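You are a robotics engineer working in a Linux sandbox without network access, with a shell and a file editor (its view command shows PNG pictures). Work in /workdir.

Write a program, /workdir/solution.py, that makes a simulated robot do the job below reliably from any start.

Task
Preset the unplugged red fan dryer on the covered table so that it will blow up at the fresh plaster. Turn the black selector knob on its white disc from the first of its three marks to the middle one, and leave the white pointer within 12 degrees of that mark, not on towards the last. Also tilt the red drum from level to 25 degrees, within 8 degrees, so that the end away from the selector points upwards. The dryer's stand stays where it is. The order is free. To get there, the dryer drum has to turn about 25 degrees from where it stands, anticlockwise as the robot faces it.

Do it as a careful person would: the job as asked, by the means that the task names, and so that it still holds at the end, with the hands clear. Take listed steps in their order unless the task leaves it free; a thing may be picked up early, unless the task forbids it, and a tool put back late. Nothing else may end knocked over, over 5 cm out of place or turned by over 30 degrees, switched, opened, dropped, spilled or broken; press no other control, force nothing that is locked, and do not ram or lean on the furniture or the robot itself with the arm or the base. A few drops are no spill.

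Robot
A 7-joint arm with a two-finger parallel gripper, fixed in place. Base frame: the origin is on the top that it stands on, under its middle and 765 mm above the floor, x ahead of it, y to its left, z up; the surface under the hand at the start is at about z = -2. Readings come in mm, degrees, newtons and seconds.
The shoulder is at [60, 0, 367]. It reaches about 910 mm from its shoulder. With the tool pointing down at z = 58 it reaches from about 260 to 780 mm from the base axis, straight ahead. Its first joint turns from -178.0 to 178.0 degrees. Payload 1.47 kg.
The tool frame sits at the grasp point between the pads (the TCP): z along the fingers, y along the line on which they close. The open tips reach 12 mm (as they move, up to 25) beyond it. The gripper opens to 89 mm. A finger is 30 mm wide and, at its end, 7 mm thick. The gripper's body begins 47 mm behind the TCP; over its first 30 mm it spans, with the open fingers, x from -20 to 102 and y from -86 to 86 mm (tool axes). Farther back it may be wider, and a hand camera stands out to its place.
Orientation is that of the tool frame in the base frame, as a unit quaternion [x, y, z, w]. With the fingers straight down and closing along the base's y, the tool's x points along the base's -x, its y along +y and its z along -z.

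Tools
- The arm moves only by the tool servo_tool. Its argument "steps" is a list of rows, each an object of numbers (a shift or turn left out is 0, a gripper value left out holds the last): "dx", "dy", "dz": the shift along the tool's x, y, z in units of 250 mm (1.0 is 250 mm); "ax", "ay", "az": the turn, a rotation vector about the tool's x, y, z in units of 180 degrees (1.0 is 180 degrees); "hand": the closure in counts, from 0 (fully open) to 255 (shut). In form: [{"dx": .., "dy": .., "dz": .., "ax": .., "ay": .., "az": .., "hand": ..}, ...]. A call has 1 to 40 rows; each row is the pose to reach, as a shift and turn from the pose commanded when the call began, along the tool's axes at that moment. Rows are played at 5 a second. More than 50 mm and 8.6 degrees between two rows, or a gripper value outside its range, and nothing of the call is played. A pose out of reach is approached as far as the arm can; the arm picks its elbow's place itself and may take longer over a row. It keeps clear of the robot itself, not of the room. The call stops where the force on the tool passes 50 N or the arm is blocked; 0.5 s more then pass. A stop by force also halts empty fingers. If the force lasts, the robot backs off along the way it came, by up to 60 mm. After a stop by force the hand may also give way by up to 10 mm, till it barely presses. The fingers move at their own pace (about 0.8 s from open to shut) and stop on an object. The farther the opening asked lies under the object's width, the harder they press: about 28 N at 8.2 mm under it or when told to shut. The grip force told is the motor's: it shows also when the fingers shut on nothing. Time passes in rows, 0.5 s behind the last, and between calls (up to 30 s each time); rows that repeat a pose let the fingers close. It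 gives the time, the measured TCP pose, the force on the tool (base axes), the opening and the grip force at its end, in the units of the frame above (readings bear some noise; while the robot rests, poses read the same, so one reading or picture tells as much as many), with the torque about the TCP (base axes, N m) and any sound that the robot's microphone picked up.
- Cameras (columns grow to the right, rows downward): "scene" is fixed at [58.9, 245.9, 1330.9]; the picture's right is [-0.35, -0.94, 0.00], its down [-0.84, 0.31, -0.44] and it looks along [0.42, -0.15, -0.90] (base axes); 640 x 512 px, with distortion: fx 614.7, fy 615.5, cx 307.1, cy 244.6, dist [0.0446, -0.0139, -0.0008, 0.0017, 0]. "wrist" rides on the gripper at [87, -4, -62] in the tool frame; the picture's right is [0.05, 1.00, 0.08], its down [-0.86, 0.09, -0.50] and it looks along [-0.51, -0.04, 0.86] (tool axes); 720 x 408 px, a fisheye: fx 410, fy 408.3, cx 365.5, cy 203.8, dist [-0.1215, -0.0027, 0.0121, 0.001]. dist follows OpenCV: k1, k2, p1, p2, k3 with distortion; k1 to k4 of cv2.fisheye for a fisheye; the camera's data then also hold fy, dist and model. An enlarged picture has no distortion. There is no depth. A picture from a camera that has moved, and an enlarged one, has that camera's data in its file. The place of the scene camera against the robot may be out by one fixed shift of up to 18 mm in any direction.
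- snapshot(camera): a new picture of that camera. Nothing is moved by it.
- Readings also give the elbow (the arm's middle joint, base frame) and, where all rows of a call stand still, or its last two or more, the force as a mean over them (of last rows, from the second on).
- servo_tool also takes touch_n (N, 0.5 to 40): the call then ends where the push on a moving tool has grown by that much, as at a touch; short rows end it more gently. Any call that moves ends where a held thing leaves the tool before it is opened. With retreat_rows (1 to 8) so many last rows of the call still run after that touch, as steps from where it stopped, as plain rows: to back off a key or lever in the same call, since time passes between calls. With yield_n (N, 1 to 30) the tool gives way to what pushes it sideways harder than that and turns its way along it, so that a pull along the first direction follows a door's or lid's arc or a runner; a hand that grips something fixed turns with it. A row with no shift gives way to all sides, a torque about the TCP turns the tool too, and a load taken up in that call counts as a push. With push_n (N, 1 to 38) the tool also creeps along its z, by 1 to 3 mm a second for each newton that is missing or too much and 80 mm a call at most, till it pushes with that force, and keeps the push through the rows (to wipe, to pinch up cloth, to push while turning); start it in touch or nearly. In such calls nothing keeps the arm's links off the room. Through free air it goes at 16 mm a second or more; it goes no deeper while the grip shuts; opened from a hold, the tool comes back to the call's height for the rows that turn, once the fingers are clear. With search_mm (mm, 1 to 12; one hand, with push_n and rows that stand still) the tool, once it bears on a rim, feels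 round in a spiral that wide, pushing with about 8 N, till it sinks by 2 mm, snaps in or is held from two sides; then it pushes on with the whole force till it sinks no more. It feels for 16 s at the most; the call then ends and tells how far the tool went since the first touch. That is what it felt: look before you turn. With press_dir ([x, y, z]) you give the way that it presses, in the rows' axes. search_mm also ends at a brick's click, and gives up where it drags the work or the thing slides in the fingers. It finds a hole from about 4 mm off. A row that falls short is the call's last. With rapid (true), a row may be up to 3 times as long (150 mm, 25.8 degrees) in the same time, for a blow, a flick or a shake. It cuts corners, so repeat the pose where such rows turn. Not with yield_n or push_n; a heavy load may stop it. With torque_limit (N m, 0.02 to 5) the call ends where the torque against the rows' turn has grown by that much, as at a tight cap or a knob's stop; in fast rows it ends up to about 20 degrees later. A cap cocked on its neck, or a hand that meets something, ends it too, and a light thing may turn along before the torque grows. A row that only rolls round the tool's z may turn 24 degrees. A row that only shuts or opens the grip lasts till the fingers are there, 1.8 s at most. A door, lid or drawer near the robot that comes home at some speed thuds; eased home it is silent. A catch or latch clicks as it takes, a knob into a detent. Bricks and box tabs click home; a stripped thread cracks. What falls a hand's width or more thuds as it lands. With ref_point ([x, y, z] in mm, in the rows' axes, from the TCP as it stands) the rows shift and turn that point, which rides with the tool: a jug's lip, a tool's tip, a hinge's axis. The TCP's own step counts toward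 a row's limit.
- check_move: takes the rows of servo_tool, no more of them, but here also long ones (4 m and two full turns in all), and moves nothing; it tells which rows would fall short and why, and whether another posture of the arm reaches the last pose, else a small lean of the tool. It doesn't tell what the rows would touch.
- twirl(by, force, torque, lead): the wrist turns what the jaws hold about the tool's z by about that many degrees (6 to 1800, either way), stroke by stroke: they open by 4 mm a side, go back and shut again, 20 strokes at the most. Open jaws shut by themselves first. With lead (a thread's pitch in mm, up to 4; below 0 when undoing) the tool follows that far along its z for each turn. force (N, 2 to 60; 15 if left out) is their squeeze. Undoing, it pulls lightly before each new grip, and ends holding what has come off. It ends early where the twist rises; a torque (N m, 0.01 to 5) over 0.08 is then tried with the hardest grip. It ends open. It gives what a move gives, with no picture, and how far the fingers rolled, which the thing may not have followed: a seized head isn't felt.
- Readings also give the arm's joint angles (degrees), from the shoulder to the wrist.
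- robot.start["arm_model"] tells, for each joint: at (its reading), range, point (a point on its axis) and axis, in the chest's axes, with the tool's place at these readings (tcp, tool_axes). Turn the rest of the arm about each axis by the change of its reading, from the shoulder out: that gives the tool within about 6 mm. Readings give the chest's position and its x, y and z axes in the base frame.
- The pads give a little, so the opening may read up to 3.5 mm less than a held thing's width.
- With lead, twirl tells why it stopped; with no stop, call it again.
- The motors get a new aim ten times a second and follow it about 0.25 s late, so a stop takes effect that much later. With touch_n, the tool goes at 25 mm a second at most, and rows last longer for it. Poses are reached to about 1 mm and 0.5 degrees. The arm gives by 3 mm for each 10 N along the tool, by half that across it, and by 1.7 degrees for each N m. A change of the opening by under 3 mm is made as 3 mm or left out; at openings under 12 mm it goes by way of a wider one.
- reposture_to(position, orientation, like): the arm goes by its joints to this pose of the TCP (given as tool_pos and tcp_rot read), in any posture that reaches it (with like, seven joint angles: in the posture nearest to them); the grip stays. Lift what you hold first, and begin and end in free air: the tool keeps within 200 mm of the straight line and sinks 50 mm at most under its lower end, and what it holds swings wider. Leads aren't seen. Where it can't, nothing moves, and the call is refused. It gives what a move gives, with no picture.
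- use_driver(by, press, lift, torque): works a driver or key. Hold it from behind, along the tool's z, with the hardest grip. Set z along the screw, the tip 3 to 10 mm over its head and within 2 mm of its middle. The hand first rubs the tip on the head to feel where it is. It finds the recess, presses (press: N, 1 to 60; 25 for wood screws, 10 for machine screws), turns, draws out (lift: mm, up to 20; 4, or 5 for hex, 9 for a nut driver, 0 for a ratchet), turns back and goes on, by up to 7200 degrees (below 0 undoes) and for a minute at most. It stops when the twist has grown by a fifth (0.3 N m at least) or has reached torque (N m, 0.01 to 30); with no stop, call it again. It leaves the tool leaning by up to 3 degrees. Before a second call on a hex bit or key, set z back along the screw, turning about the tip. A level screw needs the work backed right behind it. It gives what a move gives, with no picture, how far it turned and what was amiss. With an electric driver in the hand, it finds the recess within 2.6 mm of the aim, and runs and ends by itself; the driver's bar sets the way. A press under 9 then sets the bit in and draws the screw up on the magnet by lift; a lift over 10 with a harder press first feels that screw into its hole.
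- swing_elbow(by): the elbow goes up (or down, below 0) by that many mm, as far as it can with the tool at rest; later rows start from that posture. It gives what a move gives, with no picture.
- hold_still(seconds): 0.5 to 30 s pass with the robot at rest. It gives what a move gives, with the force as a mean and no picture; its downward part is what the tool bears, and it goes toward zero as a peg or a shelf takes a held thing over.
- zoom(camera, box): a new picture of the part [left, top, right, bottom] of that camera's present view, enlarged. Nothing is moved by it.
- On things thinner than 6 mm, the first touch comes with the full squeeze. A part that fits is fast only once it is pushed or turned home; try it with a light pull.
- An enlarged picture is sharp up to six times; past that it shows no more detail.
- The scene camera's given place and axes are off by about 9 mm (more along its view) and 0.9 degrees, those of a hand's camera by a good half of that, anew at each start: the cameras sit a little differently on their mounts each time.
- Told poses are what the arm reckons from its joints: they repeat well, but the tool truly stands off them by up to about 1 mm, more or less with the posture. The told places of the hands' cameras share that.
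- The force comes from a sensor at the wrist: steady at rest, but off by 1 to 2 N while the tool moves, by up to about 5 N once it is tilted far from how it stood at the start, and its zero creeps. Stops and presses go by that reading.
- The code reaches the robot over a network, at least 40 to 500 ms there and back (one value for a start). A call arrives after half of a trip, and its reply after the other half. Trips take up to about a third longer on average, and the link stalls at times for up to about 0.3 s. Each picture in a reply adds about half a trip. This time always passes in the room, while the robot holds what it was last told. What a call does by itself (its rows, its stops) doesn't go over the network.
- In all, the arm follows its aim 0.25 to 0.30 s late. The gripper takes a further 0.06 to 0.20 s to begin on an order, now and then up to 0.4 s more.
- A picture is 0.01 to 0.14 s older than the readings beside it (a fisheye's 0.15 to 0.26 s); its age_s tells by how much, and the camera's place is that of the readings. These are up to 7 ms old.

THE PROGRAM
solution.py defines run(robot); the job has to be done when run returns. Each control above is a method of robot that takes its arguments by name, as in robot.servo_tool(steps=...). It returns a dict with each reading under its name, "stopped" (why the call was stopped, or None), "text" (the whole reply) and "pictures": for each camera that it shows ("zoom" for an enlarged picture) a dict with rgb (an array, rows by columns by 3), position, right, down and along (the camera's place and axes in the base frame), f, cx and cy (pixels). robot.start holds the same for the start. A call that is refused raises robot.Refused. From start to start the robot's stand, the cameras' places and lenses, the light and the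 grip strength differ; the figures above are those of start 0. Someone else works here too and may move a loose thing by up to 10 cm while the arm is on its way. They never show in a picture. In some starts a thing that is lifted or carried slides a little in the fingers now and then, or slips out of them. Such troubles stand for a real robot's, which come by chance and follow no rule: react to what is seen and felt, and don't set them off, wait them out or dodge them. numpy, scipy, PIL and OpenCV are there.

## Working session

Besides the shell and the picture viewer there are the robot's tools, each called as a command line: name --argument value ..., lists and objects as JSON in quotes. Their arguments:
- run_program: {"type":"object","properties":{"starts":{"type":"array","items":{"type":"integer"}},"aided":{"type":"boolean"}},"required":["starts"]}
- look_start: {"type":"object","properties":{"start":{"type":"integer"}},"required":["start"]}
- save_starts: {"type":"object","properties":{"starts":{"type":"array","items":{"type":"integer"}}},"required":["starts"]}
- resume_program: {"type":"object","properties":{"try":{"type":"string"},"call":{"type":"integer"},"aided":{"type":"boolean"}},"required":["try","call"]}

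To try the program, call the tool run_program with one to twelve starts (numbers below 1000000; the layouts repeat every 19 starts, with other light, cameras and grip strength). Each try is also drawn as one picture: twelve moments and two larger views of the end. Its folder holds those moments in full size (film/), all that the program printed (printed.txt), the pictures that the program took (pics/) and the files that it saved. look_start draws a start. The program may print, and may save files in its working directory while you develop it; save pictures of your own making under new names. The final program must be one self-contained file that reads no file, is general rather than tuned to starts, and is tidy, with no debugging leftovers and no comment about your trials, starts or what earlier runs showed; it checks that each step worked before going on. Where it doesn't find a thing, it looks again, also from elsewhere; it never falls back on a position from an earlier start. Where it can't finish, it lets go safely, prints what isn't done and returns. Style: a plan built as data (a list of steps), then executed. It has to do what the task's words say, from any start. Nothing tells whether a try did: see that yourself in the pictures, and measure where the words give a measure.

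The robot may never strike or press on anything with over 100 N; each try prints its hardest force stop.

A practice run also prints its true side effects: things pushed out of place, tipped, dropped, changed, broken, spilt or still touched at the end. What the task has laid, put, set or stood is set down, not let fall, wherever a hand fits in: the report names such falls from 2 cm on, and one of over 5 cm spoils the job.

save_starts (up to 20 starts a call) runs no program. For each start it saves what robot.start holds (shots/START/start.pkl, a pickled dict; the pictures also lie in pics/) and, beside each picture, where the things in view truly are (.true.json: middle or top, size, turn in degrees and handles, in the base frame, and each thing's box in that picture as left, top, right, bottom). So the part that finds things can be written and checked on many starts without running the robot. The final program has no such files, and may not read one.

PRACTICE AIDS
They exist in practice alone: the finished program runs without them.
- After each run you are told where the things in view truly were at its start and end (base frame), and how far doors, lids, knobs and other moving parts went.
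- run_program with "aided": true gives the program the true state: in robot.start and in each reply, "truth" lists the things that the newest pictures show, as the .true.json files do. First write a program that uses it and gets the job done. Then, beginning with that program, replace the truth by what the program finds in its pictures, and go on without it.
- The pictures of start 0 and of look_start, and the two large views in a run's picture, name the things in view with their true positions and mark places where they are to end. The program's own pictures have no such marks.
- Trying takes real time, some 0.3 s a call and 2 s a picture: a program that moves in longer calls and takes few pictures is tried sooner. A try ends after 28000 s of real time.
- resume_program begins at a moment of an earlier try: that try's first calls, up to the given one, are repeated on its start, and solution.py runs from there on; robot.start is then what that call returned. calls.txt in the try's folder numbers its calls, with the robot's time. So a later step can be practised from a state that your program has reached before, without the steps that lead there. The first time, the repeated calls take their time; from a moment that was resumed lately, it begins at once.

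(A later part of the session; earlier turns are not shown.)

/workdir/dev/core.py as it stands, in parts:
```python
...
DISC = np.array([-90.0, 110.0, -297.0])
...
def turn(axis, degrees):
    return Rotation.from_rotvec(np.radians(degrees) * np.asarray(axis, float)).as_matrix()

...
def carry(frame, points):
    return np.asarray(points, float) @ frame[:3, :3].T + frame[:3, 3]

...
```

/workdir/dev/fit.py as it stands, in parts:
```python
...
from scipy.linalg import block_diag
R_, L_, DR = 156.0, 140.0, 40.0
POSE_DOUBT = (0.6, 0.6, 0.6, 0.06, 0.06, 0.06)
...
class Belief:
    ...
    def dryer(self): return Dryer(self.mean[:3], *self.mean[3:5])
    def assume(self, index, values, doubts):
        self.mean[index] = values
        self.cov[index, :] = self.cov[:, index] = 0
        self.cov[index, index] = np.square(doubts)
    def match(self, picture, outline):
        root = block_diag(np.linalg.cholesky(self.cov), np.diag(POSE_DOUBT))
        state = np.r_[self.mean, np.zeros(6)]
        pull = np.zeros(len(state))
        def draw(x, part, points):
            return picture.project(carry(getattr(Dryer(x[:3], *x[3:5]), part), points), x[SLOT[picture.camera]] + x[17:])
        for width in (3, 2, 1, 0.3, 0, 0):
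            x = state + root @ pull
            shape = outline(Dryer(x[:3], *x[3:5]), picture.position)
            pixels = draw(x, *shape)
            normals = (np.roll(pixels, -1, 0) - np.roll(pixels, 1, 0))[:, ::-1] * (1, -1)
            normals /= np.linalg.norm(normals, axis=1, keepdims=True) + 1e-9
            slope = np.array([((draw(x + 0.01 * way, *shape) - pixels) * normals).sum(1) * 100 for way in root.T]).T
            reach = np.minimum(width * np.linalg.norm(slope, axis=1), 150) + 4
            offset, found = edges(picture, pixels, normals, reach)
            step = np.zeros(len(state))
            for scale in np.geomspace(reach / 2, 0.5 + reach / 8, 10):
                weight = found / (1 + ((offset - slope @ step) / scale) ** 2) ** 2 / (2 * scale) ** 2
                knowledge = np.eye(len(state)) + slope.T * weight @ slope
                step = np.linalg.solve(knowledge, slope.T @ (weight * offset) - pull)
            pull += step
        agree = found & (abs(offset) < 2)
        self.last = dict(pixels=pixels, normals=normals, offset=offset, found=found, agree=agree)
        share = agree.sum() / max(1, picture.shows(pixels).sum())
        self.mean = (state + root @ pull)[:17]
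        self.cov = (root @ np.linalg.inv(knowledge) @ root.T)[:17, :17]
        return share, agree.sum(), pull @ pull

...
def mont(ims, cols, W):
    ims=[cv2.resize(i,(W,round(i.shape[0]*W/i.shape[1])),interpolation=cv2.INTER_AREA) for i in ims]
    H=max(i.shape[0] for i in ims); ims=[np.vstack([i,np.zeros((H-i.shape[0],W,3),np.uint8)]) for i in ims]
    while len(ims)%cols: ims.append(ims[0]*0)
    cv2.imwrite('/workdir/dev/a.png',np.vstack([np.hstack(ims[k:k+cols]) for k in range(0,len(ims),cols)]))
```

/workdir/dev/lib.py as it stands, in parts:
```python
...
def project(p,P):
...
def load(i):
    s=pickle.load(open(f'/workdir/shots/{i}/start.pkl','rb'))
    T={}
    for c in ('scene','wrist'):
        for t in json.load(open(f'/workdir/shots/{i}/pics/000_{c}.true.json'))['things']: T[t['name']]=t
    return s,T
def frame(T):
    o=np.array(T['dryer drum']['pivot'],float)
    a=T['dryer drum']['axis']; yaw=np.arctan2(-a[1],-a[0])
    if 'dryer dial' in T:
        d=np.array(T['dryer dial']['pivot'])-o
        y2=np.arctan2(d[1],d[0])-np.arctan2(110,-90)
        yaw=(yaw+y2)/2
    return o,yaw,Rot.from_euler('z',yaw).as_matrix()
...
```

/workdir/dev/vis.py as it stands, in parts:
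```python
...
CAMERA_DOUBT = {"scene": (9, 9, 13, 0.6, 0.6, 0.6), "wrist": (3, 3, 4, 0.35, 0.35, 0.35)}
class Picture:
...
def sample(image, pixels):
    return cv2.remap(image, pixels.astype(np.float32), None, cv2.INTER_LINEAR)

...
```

View /workdir/dev/a.png

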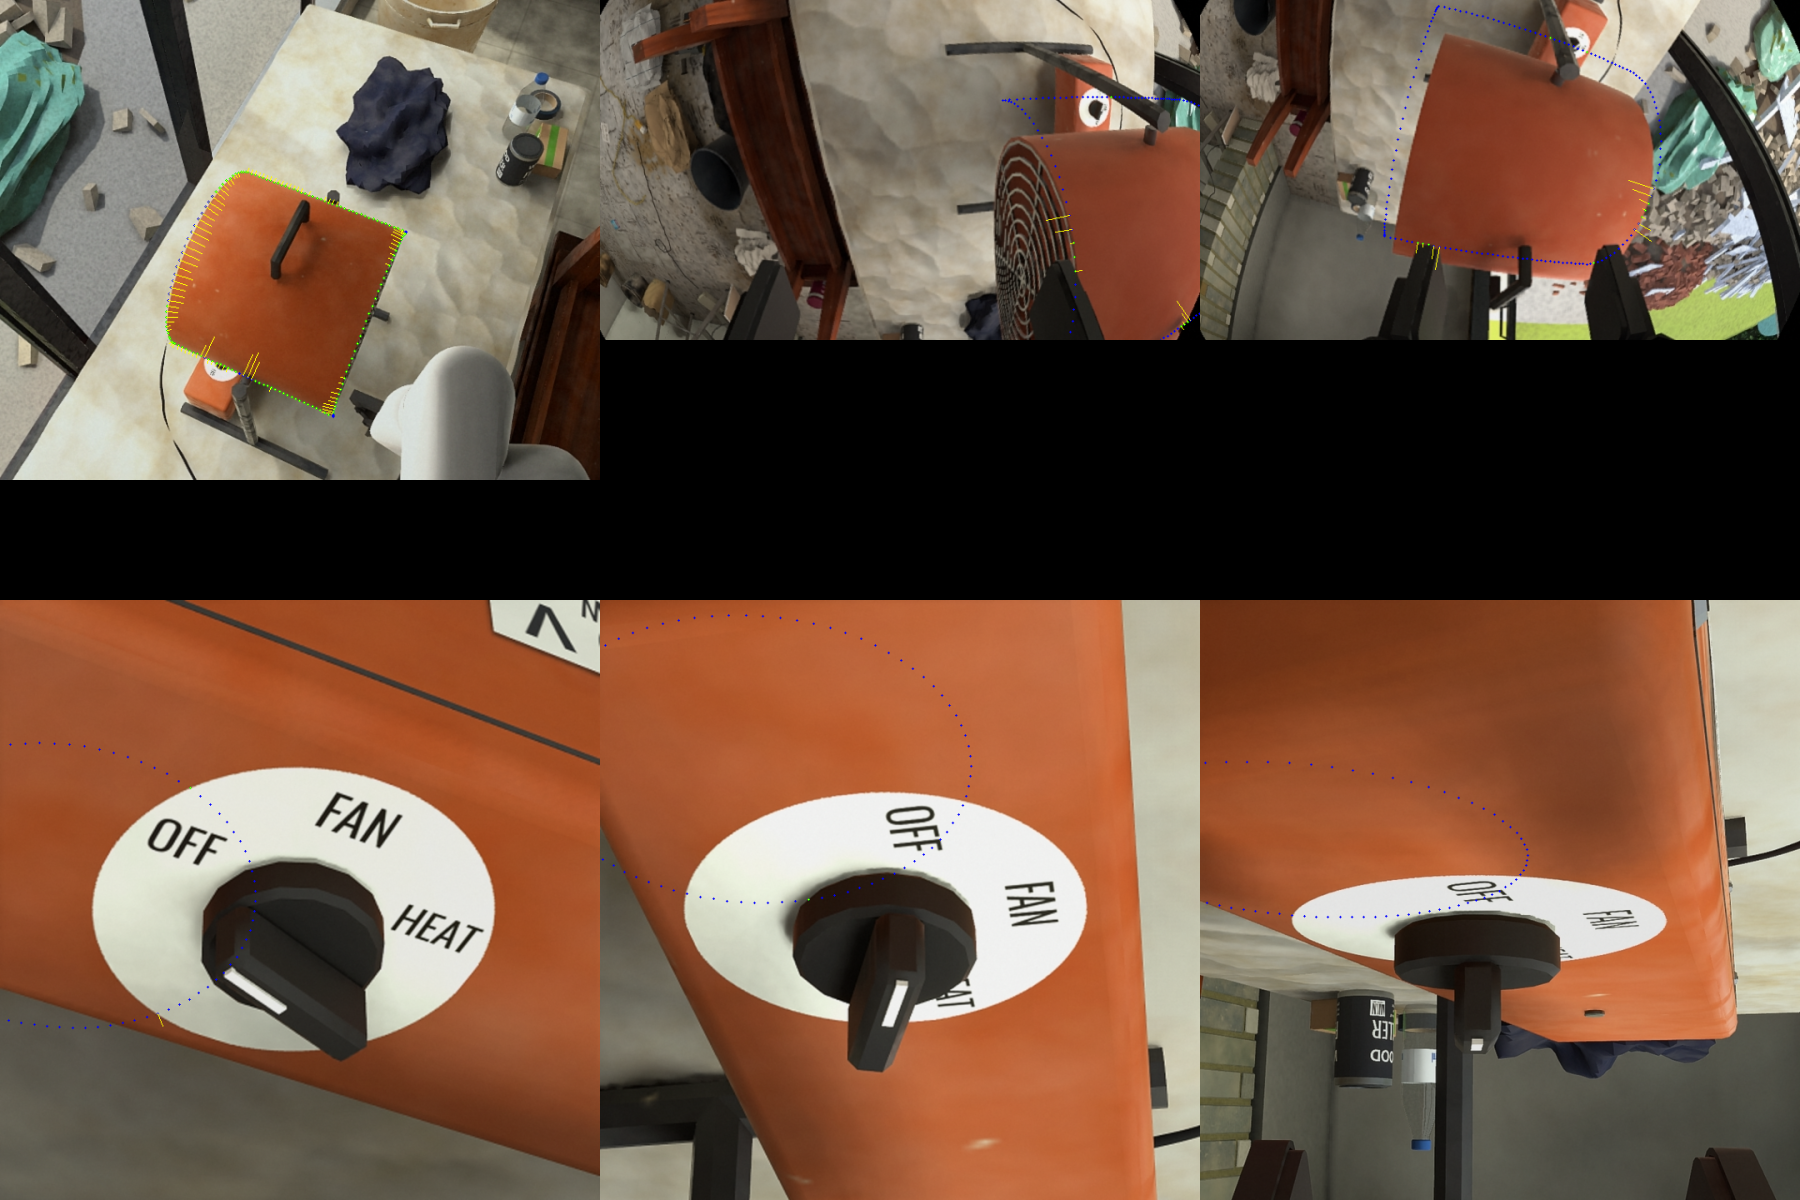

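```bash
cd /workdir/dev; cat > v3.py <<'E'
from fit import *
import fit
from lib import load,frame
import pickle,glob,time
np.set_printoptions(suppress=True,precision=2,linewidth=200)
CAMERA_DOUBT['scene']=(16,16,16,1,1,1); CAMERA_DOUBT['wrist']=(5,5,6,.6,.6,.6)
runs=[]
for f in sorted(glob.glob('/workdir/runs/01[78]_*/data.pkl')):
    D=pickle.load(open(f,'rb')); k=int(f.split('start')[1].split('/')[0]); s,T=load(k); o,yaw,_=frame(T); yaw=np.degrees(yaw)
    o=(o+np.array(T['dryer dial']['pivot'])-turn(Z,yaw)@(-90,110,-295))/2
    tilt=[t['now'] for t in D['drum1']['truth'] if t['name']=='dryer drum'][0]
    runs.append((k,o,yaw,tilt,[Picture(D[t]['zoom'],'wrist') for t in ('A','B','C','pre160','D')],[Picture(D[t]['wrist'],'wrist') for t in ('drum0','preh','drum1')],Picture(D['start']['pictures']['scene'],'scene')))
def go(drum):
    tot=[];cams=[]
    for k,o,yaw,tilt,Z_,W,S in runs:
        B=Belief(); B.assume(list(range(5)),np.r_[o,yaw,0],(.5,.5,.5,.3,.1)); r=[B.match(P,disc_outline) for P in Z_]
        if drum:
            r=[B.match(S,drum_outline)]+[B.match(P,drum_outline) for P in W[:2]]; B.assume([4],[tilt],[.1]); r.append(B.match(W[2],drum_outline))
        tot.append(r); cams.append(B.mean[5:])
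    return np.array(tot),np.array(cams)
for dr in (39.6,39.8,40,40.2):
  for z in (-298,-297,-296,-295,-294):
    fit.DR=dr; DISC[2]=z; t,c=go(0); print(dr,z,t[...,0].mean(0),t[...,2].sum(1).mean().round(1),c.mean(0)[6:],c.std(0)[6:])
E
timeout 500 python v3.py
```

```text
39.6 -298 [0.96 0.96 0.95 0.72 0.96] 7.2 [ 0.21 -2.8   4.39 -0.09  0.01  0.05] [2.63 1.92 6.04 0.25 0.24 0.19]
39.6 -297 [0.96 0.96 0.95 0.79 0.96] 6.5 [ 0.06 -1.82  3.77 -0.07  0.03  0.03] [2.74 1.97 6.09 0.25 0.23 0.19]
39.6 -296 [0.96 0.96 0.95 0.82 0.96] 5.4 [-0.01 -0.95  3.24 -0.06  0.03  0.03] [2.81 1.98 6.12 0.25 0.22 0.19]
39.6 -295 [0.96 0.96 0.95 0.82 0.96] 4.4 [-0.13 -0.16  2.75 -0.06  0.03  0.04] [2.81 1.98 6.13 0.25 0.22 0.19]
39.6 -294 [0.96 0.96 0.95 0.82 0.96] 3.9 [-0.25  0.61  2.28 -0.05  0.03  0.04] [2.81 1.99 6.13 0.25 0.22 0.19]
39.8 -298 [0.96 0.96 0.95 0.82 0.96] 6.2 [ 0.04 -2.57  2.55 -0.07  0.03  0.04] [2.82 2.02 6.18 0.25 0.22 0.18]
39.8 -297 [0.96 0.96 0.95 0.82 0.96] 4.7 [-0.07 -1.79  2.07 -0.07  0.02  0.04] [2.82 2.   6.17 0.25 0.22 0.19]
39.8 -296 [0.96 0.96 0.95 0.82 0.96] 3.9 [-0.19 -1.01  1.6  -0.07  0.02  0.04] [2.84 2.01 6.16 0.25 0.22 0.19]
39.8 -295 [0.96 0.96 0.95 0.82 0.96] 3.7 [-0.32 -0.24  1.13 -0.07  0.02  0.04] [2.82 2.01 6.17 0.25 0.23 0.19]
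39.8 -294 [0.96 0.96 0.95 0.82 0.96] 4.1 [-0.45  0.53  0.67 -0.07  0.02  0.03] [2.82 2.03 6.17 0.26 0.22 0.18]
40 -298 [0.96 0.96 0.95 0.82 0.96] 5.1 [-0.14 -2.63  0.92 -0.08  0.02  0.04] [2.86 2.04 6.22 0.26 0.22 0.19]
40 -297 [0.96 0.96 0.95 0.82 0.96] 4.5 [-0.28 -1.87  0.46 -0.08  0.02  0.04] [2.84 2.05 6.21 0.26 0.22 0.19]
40 -296 [0.96 0.96 0.95 0.82 0.96] 4.6 [-0.39 -1.09 -0.02 -0.08  0.02  0.04] [2.82 2.06 6.22 0.26 0.22 0.19]
40 -295 [0.96 0.96 0.95 0.82 0.96] 5.4 [-0.5  -0.32 -0.48 -0.08  0.02  0.03] [2.82 2.07 6.22 0.26 0.22 0.19]
40 -294 [0.96 0.96 0.95 0.81 0.96] 6.4 [-0.66  0.5  -0.98 -0.07  0.02  0.03] [2.84 2.06 6.17 0.26 0.22 0.19]
40.2 -298 [0.96 0.96 0.95 0.82 0.96] 6.2 [-0.33 -2.71 -0.69 -0.09  0.01  0.04] [2.86 2.08 6.27 0.26 0.22 0.19]
40.2 -297 [0.96 0.96 0.95 0.82 0.96] 6.7 [-0.47 -1.94 -1.16 -0.09  0.01  0.04] [2.88 2.09 6.27 0.26 0.22 0.18]
40.2 -296 [0.96 0.96 0.95 0.79 0.96] 6.7 [-0.58 -1.09 -1.71 -0.08  0.02  0.04] [2.83 2.05 6.16 0.26 0.22 0.21]
40.2 -295 [0.96 0.96 0.95 0.73 0.96] 7.0 [-0.77 -0.17 -2.29 -0.07  0.04  0.02] [2.76 2.   6.11 0.26 0.23 0.22]
40.2 -294 [0.96 0.96 0.95 0.64 0.96] 6.3 [-0.61  0.83 -2.97 -0.05  0.01  0.05] [2.54 2.08 6.11 0.26 0.23 0.23]
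```

```bash
cd /workdir/dev; python - <<'E'
s=open('v3.py').read()
s=s[:s.index("for dr in")]+'''fit.DR=39.9; DISC[2]=-295
CAMERA_DOUBT['wrist']=(3,3,6,.3,.3,.3)
for R in (156,158,159,160,161):
  for L in (138,139,140,141):
    fit.R_=R; fit.L_=L; t,c=go(1); print(R,L,t[...,0].mean(0),t[...,2].mean(0),c.mean(0)[:6].round(1),c.std(0)[:6].round(1))
'''
open('v4.py','w').write(s)
E
timeout 500 python v4.py
```

```text
156 138 [0.86 0.2  0.2  0.33] [2.27 2.21 2.12 1.59] [ 1.6 -1.1 13.9  0.3  0.1 -0.1] [10.2  7.6  7.9  0.5  0.3  0.4]
156 139 [0.83 0.3  0.27 0.36] [2.27 2.76 3.03 0.97] [ 0.   0.5 11.9  0.4  0.2 -0.1] [10.7  7.9  7.3  0.5  0.5  0.3]
156 140 [0.76 0.35 0.41 0.5 ] [2.04 1.56 4.41 2.18] [-0.1  0.5  9.3  0.4  0.2 -0.1] [11.2  8.9  4.5  0.5  0.5  0.3]
156 141 [0.71 0.48 0.57 0.58] [1.81 1.49 5.07 2.62] [-0.2  0.2  6.7  0.3  0.2 -0. ] [9.1 8.1 7.1 0.5 0.5 0.4]
158 138 [0.86 0.49 0.59 0.5 ] [1.72 2.38 1.18 1.67] [ 4.  -4.3  5.5  0.1 -0.  -0.1] [10.3  7.6  8.   0.5  0.4  0.4]
158 139 [0.86 0.57 0.69 0.59] [1.53 2.25 1.42 1.5 ] [ 3.4 -3.2  3.3  0.2  0.  -0.1] [9.7 7.5 7.7 0.5 0.4 0.4]
158 140 [0.86 0.73 0.84 0.7 ] [1.58 2.11 1.52 1.18] [ 1.9 -1.7  1.1  0.3  0.1 -0. ] [10.1  7.4  7.7  0.5  0.4  0.4]
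158 141 [0.81 0.72 0.87 0.68] [1.8  0.75 0.98 0.95] [ 1.5 -0.5 -0.1  0.4  0.2 -0. ] [10.9  8.   7.3  0.5  0.5  0.4]
159 138 [0.85 0.58 0.63 0.61] [1.79 1.97 0.86 1.77] [ 3.8 -5.7  0.5  0.1  0.   0. ] [10.9  7.7  7.9  0.5  0.5  0.4]
159 139 [0.86 0.75 0.77 0.72] [1.61 2.7  0.93 2.04] [ 4.  -4.7 -1.   0.2  0.   0. ] [10.2  7.5  7.8  0.5  0.4  0.4]
159 140 [0.86 0.82 0.87 0.8 ] [1.57 2.07 0.85 1.81] [ 3.  -3.3 -3.1  0.3  0.1  0. ] [10.2  7.6  7.6  0.5  0.4  0.4]
159 141 [0.84 0.81 0.88 0.8 ] [1.76 0.99 0.77 1.17] [ 1.2 -1.6 -5.2  0.4  0.2  0. ] [10.8  7.7  7.5  0.5  0.4  0.4]
160 138 [0.75 0.6  0.64 0.61] [1.94 1.18 2.19 1.35] [ 4.2 -5.9 -5.9  0.1  0.   0.1] [10.9  7.   7.1  0.6  0.5  0.4]
160 139 [0.86 0.8  0.83 0.71] [1.93 2.36 2.47 2.06] [ 4.6 -6.3 -5.6  0.1  0.   0. ] [10.9  7.8  7.7  0.5  0.5  0.4]
160 140 [0.86 0.81 0.88 0.79] [1.82 1.88 2.69 2.54] [ 4.  -4.8 -7.3  0.2  0.   0. ] [10.3  7.6  7.7  0.5  0.4  0.4]
160 141 [0.86 0.82 0.88 0.79] [1.94 2.19 3.29 2.01] [ 2.5 -3.5 -9.7  0.3  0.1  0. ] [10.6  7.8  7.6  0.5  0.3  0.4]
161 138 [0.71 0.53 0.46 0.51] [2.22 0.59 1.17 0.95] [  3.5  -5.6 -12.4   0.2   0.    0. ] [9.2 6.9 6.9 0.6 0.5 0.4]
161 139 [0.79 0.7  0.57 0.61] [2.35 1.97 2.43 1.89] [  4.9  -7.  -10.8   0.1  -0.   -0. ] [11.1  7.1  6.6  0.6  0.5  0.3]
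161 140 [0.86 0.74 0.71 0.74] [2.34 2.01 4.67 3.24] [  4.8  -6.6 -11.7   0.1  -0.    0. ] [10.9  7.8  7.7  0.5  0.4  0.4]
161 141 [0.86 0.72 0.74 0.75] [2.36 2.05 6.58 3.32] [  3.6  -4.9 -13.8   0.2   0.1   0. ] [10.3  7.7  7.6  0.5  0.4  0.4]
```

```bash
cd /workdir/dev; sed -i 's/R_, L_, DR = 156.0, 140.0, 40.0/R_, L_, DR = 159.3, 140.5, 39.9; DISC[2] = -295; CAMERA_DOUBT.update(scene=(15,15,13,.7,.7,.6), wrist=(3.5,3.5,6,.35,.35,.3))/; s/for width in (3, 2, 1, 0.3, 0, 0)/for width in (4, 2.5, 1.2, 0.4, 0.1, 0, 0)/; s/axis=1), 150)/axis=1), 250)/' fit.py
cat > v2.py <<'E'
from fit import *
from lib import load,frame
import pickle,glob,time
np.set_printoptions(suppress=True,precision=1,linewidth=200)
C=pickle.load(open('coarse.pkl','rb'))
runs=[]
for f in sorted(glob.glob('/workdir/runs/01[78]_*/data.pkl')):
    D=pickle.load(open(f,'rb')); k=int(f.split('start')[1].split('/')[0]); s,T=load(k); o,yaw,_=frame(T); yaw=np.degrees(yaw)
    o=(o+np.array(T['dryer dial']['pivot'])-turn(Z,yaw)@(-90,110,-295))/2
    P={'ss':(Picture(D['start']['pictures']['scene'],'scene'),drum_outline),'sw':(Picture(D['start']['pictures']['wrist'],'wrist'),drum_outline),'d0':(Picture(D['drum0']['wrist'],'wrist'),drum_outline)}
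    for t in ('A','B','C','pre160'): P[t]=(Picture(D[t]['zoom'],'wrist'),disc_outline)
    runs.append((k,o,yaw,P))
for seq in ('ss sw d0 A B C pre160','ss sw d0 B pre160','ss sw A B pre160','ss d0 A B pre160'):
    E=[];S=[]
    for k,o,yaw,P in runs:
        B=Belief(); B.assume(list(range(5)),np.r_[C[k][0][:2],415,C[k][1],0],(20,20,8,5,3)); e=[];s=[]
        for t in seq.split():
            r=B.match(*P[t]); d=B.dryer
            e.append(np.r_[turn(Z,-yaw)@(carry(d.stand,DISC)-o)-DISC,d.yaw-yaw,d.tilt]); s.append(r)
        E.append(e);S.append(s)
    E=np.array(E);S=np.array(S)
    for i,t in enumerate(seq.split()): print('%6s'%t,'mean',E[:,i].mean(0),'sd',E[:,i].std(0),'max',abs(E[:,i]).max(0),'share %.2f n %d chi %.1f'%(S[:,i,0].min(),S[:,i,1].min(),S[:,i,2].max()))
    print()
E
timeout 300 python v2.py
```

```text
    ss mean [-1.4 -2.  -0.6  0.1  0. ] sd [15.5 14.2  2.6  0.4  0.4] max [39.5 28.3  5.6  1.   0.7] share 0.77 n 123 chi 4.0
    sw mean [-3.6  0.1 -0.2 -0.   0.2] sd [11.8  8.3  3.2  0.3  0.3] max [40.7 23.7  6.5  0.5  0.7] share 0.07 n 6 chi 7.1
    d0 mean [-1.9 -0.4 -0.5 -0.1  0.2] sd [7.7 3.2 3.4 0.2 0.2] max [27.8  7.1  8.1  0.5  0.4] share 0.24 n 39 chi 7.7
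     A mean [-1.7 -1.1  0.1 -0.2  0.2] sd [7.4 1.2 3.2 0.2 0.1] max [27.2  4.6  8.2  0.5  0.3] share 0.01 n 1 chi 7.8
     B mean [-1.8 -1.   0.3 -0.2  0.2] sd [7.4 1.4 3.1 0.2 0.1] max [27.2  5.5  8.1  0.5  0.4] share 0.01 n 1 chi 1.4
     C mean [-1.9 -0.9  0.3 -0.2  0.2] sd [7.3 1.4 2.9 0.2 0.1] max [27.3  5.8  8.4  0.4  0.5] share 0.00 n 0 chi 2.3
pre160 mean [-2.  -0.9 -0.5 -0.1  0.2] sd [7.3 1.4 2.4 0.2 0.1] max [27.3  5.8  8.4  0.4  0.5] share 0.00 n 0 chi 4.9

    ss mean [-1.4 -2.  -0.6  0.1  0. ] sd [15.5 14.2  2.6  0.4  0.4] max [39.5 28.3  5.6  1.   0.7] share 0.77 n 123 chi 4.0
    sw mean [-3.6  0.1 -0.2 -0.   0.2] sd [11.8  8.3  3.2  0.3  0.3] max [40.7 23.7  6.5  0.5  0.7] share 0.07 n 6 chi 7.1
    d0 mean [-1.9 -0.4 -0.5 -0.1  0.2] sd [7.7 3.2 3.4 0.2 0.2] max [27.8  7.1  8.1  0.5  0.4] share 0.24 n 39 chi 7.7
     B mean [-2.  -0.9  0.1 -0.2  0.2] sd [7.5 1.1 3.2 0.2 0.1] max [27.8  4.7  8.1  0.5  0.4] share 0.00 n 0 chi 6.8
pre160 mean [-2.2 -0.9 -0.3 -0.1  0.1] sd [7.4 1.1 2.4 0.1 0.1] max [27.8  4.7  8.1  0.3  0.4] share 0.00 n 0 chi 4.0

    ss mean [-1.4 -2.  -0.6  0.1  0. ] sd [15.5 14.2  2.6  0.4  0.4] max [39.5 28.3  5.6  1.   0.7] share 0.77 n 123 chi 4.0
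    sw mean [-3.6  0.1 -0.2 -0.   0.2] sd [11.8  8.3  3.2  0.3  0.3] max [40.7 23.7  6.5  0.5  0.7] share 0.07 n 6 chi 7.1
     A mean [-2.8 -2.5 -0.3 -0.1  0.3] sd [12.1  4.   3.3  0.2  0.3] max [44.5 14.5  6.4  0.4  0.7] share 0.02 n 1 chi 8.2
     B mean [-3.2 -1.6  0.2 -0.1  0.2] sd [12.   3.4  2.8  0.2  0.2] max [44.8 13.3  6.2  0.4  0.7] share 0.02 n 1 chi 3.3
pre160 mean [-3.5 -1.5 -0.3  0.   0.1] sd [11.9  3.4  1.9  0.2  0.2] max [44.8 13.3  6.2  0.6  0.6] share 0.00 n 0 chi 3.6

    ss mean [-1.4 -2.  -0.6  0.1  0. ] sd [15.5 14.2  2.6  0.4  0.4] max [39.5 28.3  5.6  1.   0.7] share 0.77 n 123 chi 4.0
    d0 mean [-1.2 -0.5 -0.3 -0.2  0.2] sd [3.9 3.  3.  0.2 0.2] max [6.9 4.7 5.1 0.6 0.6] share 0.75 n 97 chi 7.4
     A mean [ 0.2 -0.9 -0.1 -0.2  0.1] sd [0.9 1.  2.5 0.2 0.1] max [2.4 3.6 5.  0.5 0.3] share 0.96 n 86 chi 6.3
     B mean [ 0.2 -0.6  0.1 -0.2  0.1] sd [0.7 0.7 2.5 0.2 0.1] max [1.7 2.8 4.6 0.5 0.3] share 0.96 n 86 chi 1.1
pre160 mean [ 0.  -0.5 -0.5 -0.2  0.1] sd [0.6 0.7 0.7 0.1 0.1] max [1.3 2.5 1.8 0.4 0.3] share 0.77 n 69 chi 4.8
```

```bash
cd /workdir/dev; sed -i 's/^        self.mean = (state + root @ pull)\[:17\]/        x = state + root @ pull; self.mean = x[:17]; picture.error = x[SLOT[picture.camera]] + x[17:]/' fit.py
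cat > v5.py <<'E'
from fit import *
from lib import load,frame
import pickle,glob,time
np.set_printoptions(suppress=True,precision=1,linewidth=200)
C=pickle.load(open('coarse.pkl','rb'))
G=np.stack(np.meshgrid(*[np.arange(-40,40.1,.25)]*2),-1); RAD=np.linalg.norm(G,axis=-1); AZ=np.degrees(np.arctan2(G[...,1],G[...,0])); AZ=(AZ+90)%360-90
def plan(P,d,h):
    return sample(P.rgb.min(-1),P.project(carry(d.stand,DISC+np.dstack([G,np.full(RAD.shape,h)])),P.error))
K=cv2.getStructuringElement(cv2.MORPH_ELLIPSE,(21,21))
def marks(P,d):
    im=plan(P,d,0); white=np.percentile(im[RAD<38],75)
    ink=(cv2.morphologyEx(im,cv2.MORPH_BLACKHAT,cv2.getStructuringElement(cv2.MORPH_ELLIPSE,(11,11)))>.35*white)&(RAD>21)&(RAD<38.5)
    a=AZ[ink]; out=[]
    for _ in range(3):
        near=abs(a[:,None]-np.arange(-90,270))<22
        m=near[:,near.sum(0).argmax()]; out.append((a[m].mean(),m.sum())); a=a[~m]
    return np.array(sorted(out)).T,len(a),im,ink
def pointer(P,d,h=27):
    im=plan(P,d,h); white=np.percentile(im,90)
    top=cv2.morphologyEx(im,cv2.MORPH_TOPHAT,K)*(RAD<19)
    lab,n=ndimage.label(top>.5*top.max()); m=lab==np.argmax(np.bincount(lab.ravel())[1:])+1
    p=G[m]; c=p.mean(0); _,s,v=np.linalg.svd(p-c,full_matrices=False); w=v[0]*np.sign(v[0]@c)
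    return np.r_[np.degrees(np.arctan2(w[1],w[0])),c@w,c@[-w[1],w[0]],s*np.sqrt(12/len(p)),top.max()/white],im,m
ims=[]
for f in sorted(glob.glob('/workdir/runs/01[78]_*/data.pkl')):
    D=pickle.load(open(f,'rb')); k=int(f.split('start')[1].split('/')[0])
    B=Belief(); B.assume(list(range(5)),np.r_[C[k][0][:2],415,C[k][1],0],(20,20,8,5,3))
    B.match(Picture(D['start']['pictures']['scene'],'scene'),drum_outline); B.match(Picture(D['drum0']['wrist'],'wrist'),drum_outline)
    for t in 'ABD':
        P=Picture(D[t]['zoom'],'wrist'); B.match(P,disc_outline)
        m=marks(P,B.dryer); p=pointer(P,B.dryer)
        print(k,t,m[0][0],m[0][1].astype(int),m[1],p[0],160-[x['now'] for x in D[t]['truth'] if x['name']=='dryer dial'][0])
        if k in (9,42,68):
            for im,ms in (m[2:],p[1:]): i=np.dstack([im]*3).astype(np.uint8); i[ms]=(0,0,255); ims.append(i[::-1])
    B.assume([4],[20],[8]); r=B.match(Picture(D['drum1']['wrist'],'wrist'),drum_outline); print('   tilt',np.array([B.dryer.tilt,*r]),[x['now'] for x in D['drum1']['truth'] if x['name']=='dryer drum'])
mont(ims,6,240)
E
timeout 300 python v5.py
```

```text
9 A [ 21.5  90.5 159.9] [774 947 786] 0 [160.4  11.2  -0.2  15.3   2.3   0.9] 160.0
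9 B [ 21.6  90.7 159.7] [851 985 813] 236 [159.8  10.8  -0.6  15.    2.7   0.9] 160.0
9 D [ 21.6  90.7 159.7] [842 978 809] 60 [91.7 10.9  0.3 15.4  2.2  0.9] 90.4
   tilt [ 25.2   0.9 119.    1.1] [25.1]
19 A [ 21.1  90.6 159.9] [774 939 784] 0 [160.1  11.2  -0.2  15.5   2.2   1. ] 160.0
19 B [ 21.2  90.6 159.8] [896 974 768] 149 [159.6  10.9  -0.6  15.1   2.6   1. ] 160.0
19 D [ 21.4  90.5 160. ] [898 965 799] 78 [91.8 10.9  0.3 15.6  2.2  1. ] 90.7
   tilt [ 23.8   0.8 124.    0.6] [23.7]
22 A [ 20.9  90.8 159.7] [650 845 715] 0 [159.9  11.2  -0.2  15.6   2.3   0.8] 160.0
22 B [ 21.5  90.5 159.9] [850 956 782] 90 [159.5  10.8  -0.6  15.1   2.6   0.9] 160.0
22 D [ 21.   90.9 159.8] [757 889 736] 62 [90.8 11.   0.4 15.5  2.3  0.8] 90.2
   tilt [ 23.8   0.7 113.    0.3] [23.8]
34 A [ 21.1  90.6 159.8] [738 944 777] 0 [160.1  11.3  -0.2  15.3   2.2   0.9] 160.0
34 B [ 21.4  90.9 159.7] [849 995 776] 113 [159.7  11.   -0.7  15.2   2.6   0.9] 160.0
34 D [ 21.4  90.8 159.8] [851 982 773] 67 [90.6 11.   0.7 15.2  2.3  0.9] 90.5
   tilt [ 23.8   0.8 128.    0.8] [23.9]
42 A [ 21.2  90.6 159.8] [767 994 797] 0 [160.1  11.2  -0.3  15.3   2.2   0.9] 160.0
42 B [ 21.5  90.7 159.8] [ 905 1022  822] 124 [159.6  10.8  -0.6  15.1   2.6   1. ] 160.0
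42 D [ 21.5  90.6 159.8] [ 915 1016  807] 77 [91.7 10.9  0.3 15.4  2.2  0.9] 90.6
   tilt [ 24.4   0.8 128.    0.7] [24.3]
43 A [ 20.8  90.8 159.8] [703 910 711] 0 [160.   11.3  -0.2  15.4   2.3   0.8] 160.0
43 B [ 21.5  90.7 159.7] [883 978 798] 66 [159.7  10.9  -0.6  15.1   2.6   0.9] 160.0
43 D [ 21.2  90.7 159.9] [830 940 753] 37 [91.6 10.9  0.4 15.4  2.3  0.8] 90.6
   tilt [ 24.3   0.7 110.    0.6] [24.5]
51 A [ 21.3  90.3 159.9] [693 892 744] 0 [160.2  11.2  -0.2  15.4   2.3   0.9] 160.0
51 B [ 21.4  90.6 159.9] [860 945 770] 128 [159.6  10.9  -0.6  15.1   2.7   0.9] 160.0
51 D [ 21.4  90.7 159.9] [838 931 767] 109 [91.2 10.8  0.5 15.3  2.4  0.9] 90.4
   tilt [ 24.1   0.8 135.    1.6] [24.2]
54 A [ 21.2  91.  159.8] [ 838 1057  856] 0 [160.1  11.2  -0.2  15.    2.2   1. ] 160.0
54 B [ 21.5  90.7 159.8] [ 870 1001  805] 110 [159.6  10.9  -0.6  15.1   2.6   1. ] 160.0
54 D [ 21.5  91.  159.5] [ 909 1062  856] 69 [91.  11.2  0.5 15.1  2.2  1. ] 90.5
   tilt [ 24.4   0.8 127.    1.3] [24.5]
58 A [ 21.   90.5 159.8] [733 898 728] 0 [160.   11.3  -0.3  15.2   2.3   0.9] 160.0
58 B [ 21.4  90.8 160. ] [842 960 787] 221 [159.8  10.8  -0.7  15.    2.7   0.9] 160.0
58 D [ 21.4  90.7 160. ] [840 935 765] 99 [91.7 11.1  0.3 15.5  2.2  0.9] 90.4
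   tilt [ 23.7   0.8 128.    0.8] [23.9]
64 A [ 21.1  90.8 159.8] [725 891 720] 0 [159.8  11.2  -0.2  15.6   2.3   0.8] 160.0
64 B [ 21.3  90.7 159.7] [832 930 726] 201 [159.6  10.8  -0.6  15.1   2.7   0.8] 160.0
64 D [ 21.1  90.7 159.6] [799 924 754] 81 [90.5 11.   0.4 15.5  2.3  0.8] 89.9
   tilt [ 23.5   0.8 124.    1.2] [23.7]
68 A [ 20.9  90.7 159.6] [693 909 776] 0 [159.8  11.2  -0.2  15.4   2.3   0.9] 160.0
68 B [ 21.1  90.7 159.5] [828 975 814] 111 [159.4  10.9  -0.7  15.2   2.7   0.9] 160.0
68 D [ 21.1  90.2 159.5] [801 952 802] 107 [90.9 11.   0.4 15.4  2.3  0.8] 90.1
   tilt [ 23.8   0.8 130.    1.7] [23.8]
70 A [ 21.   90.5 159.7] [729 931 763] 0 [159.8  11.2  -0.2  15.4   2.3   0.8] 160.0
70 B [ 21.1  90.4 159.5] [829 998 815] 161 [159.4  10.8  -0.7  15.    2.7   0.9] 160.0
70 D [ 21.1  90.4 159.4] [839 992 781] 64 [90.6 11.   0.4 15.4  2.3  0.8] 90.3
   tilt [ 23.9   0.8 129.    1. ] [24.0]
74 A [ 21.   90.5 159.8] [736 939 790] 0 [159.9  11.2  -0.2  15.4   2.2   0.9] 160.0
74 B [ 21.3  90.4 159.9] [882 988 759] 177 [159.5  10.8  -0.6  15.1   2.6   1. ] 160.0
74 D [ 21.2  90.6 159.6] [831 953 820] 79 [91.7 11.1  0.3 15.3  2.3  0.9] 90.4
   tilt [ 23.5   0.8 132.    0.4] [23.6]
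```

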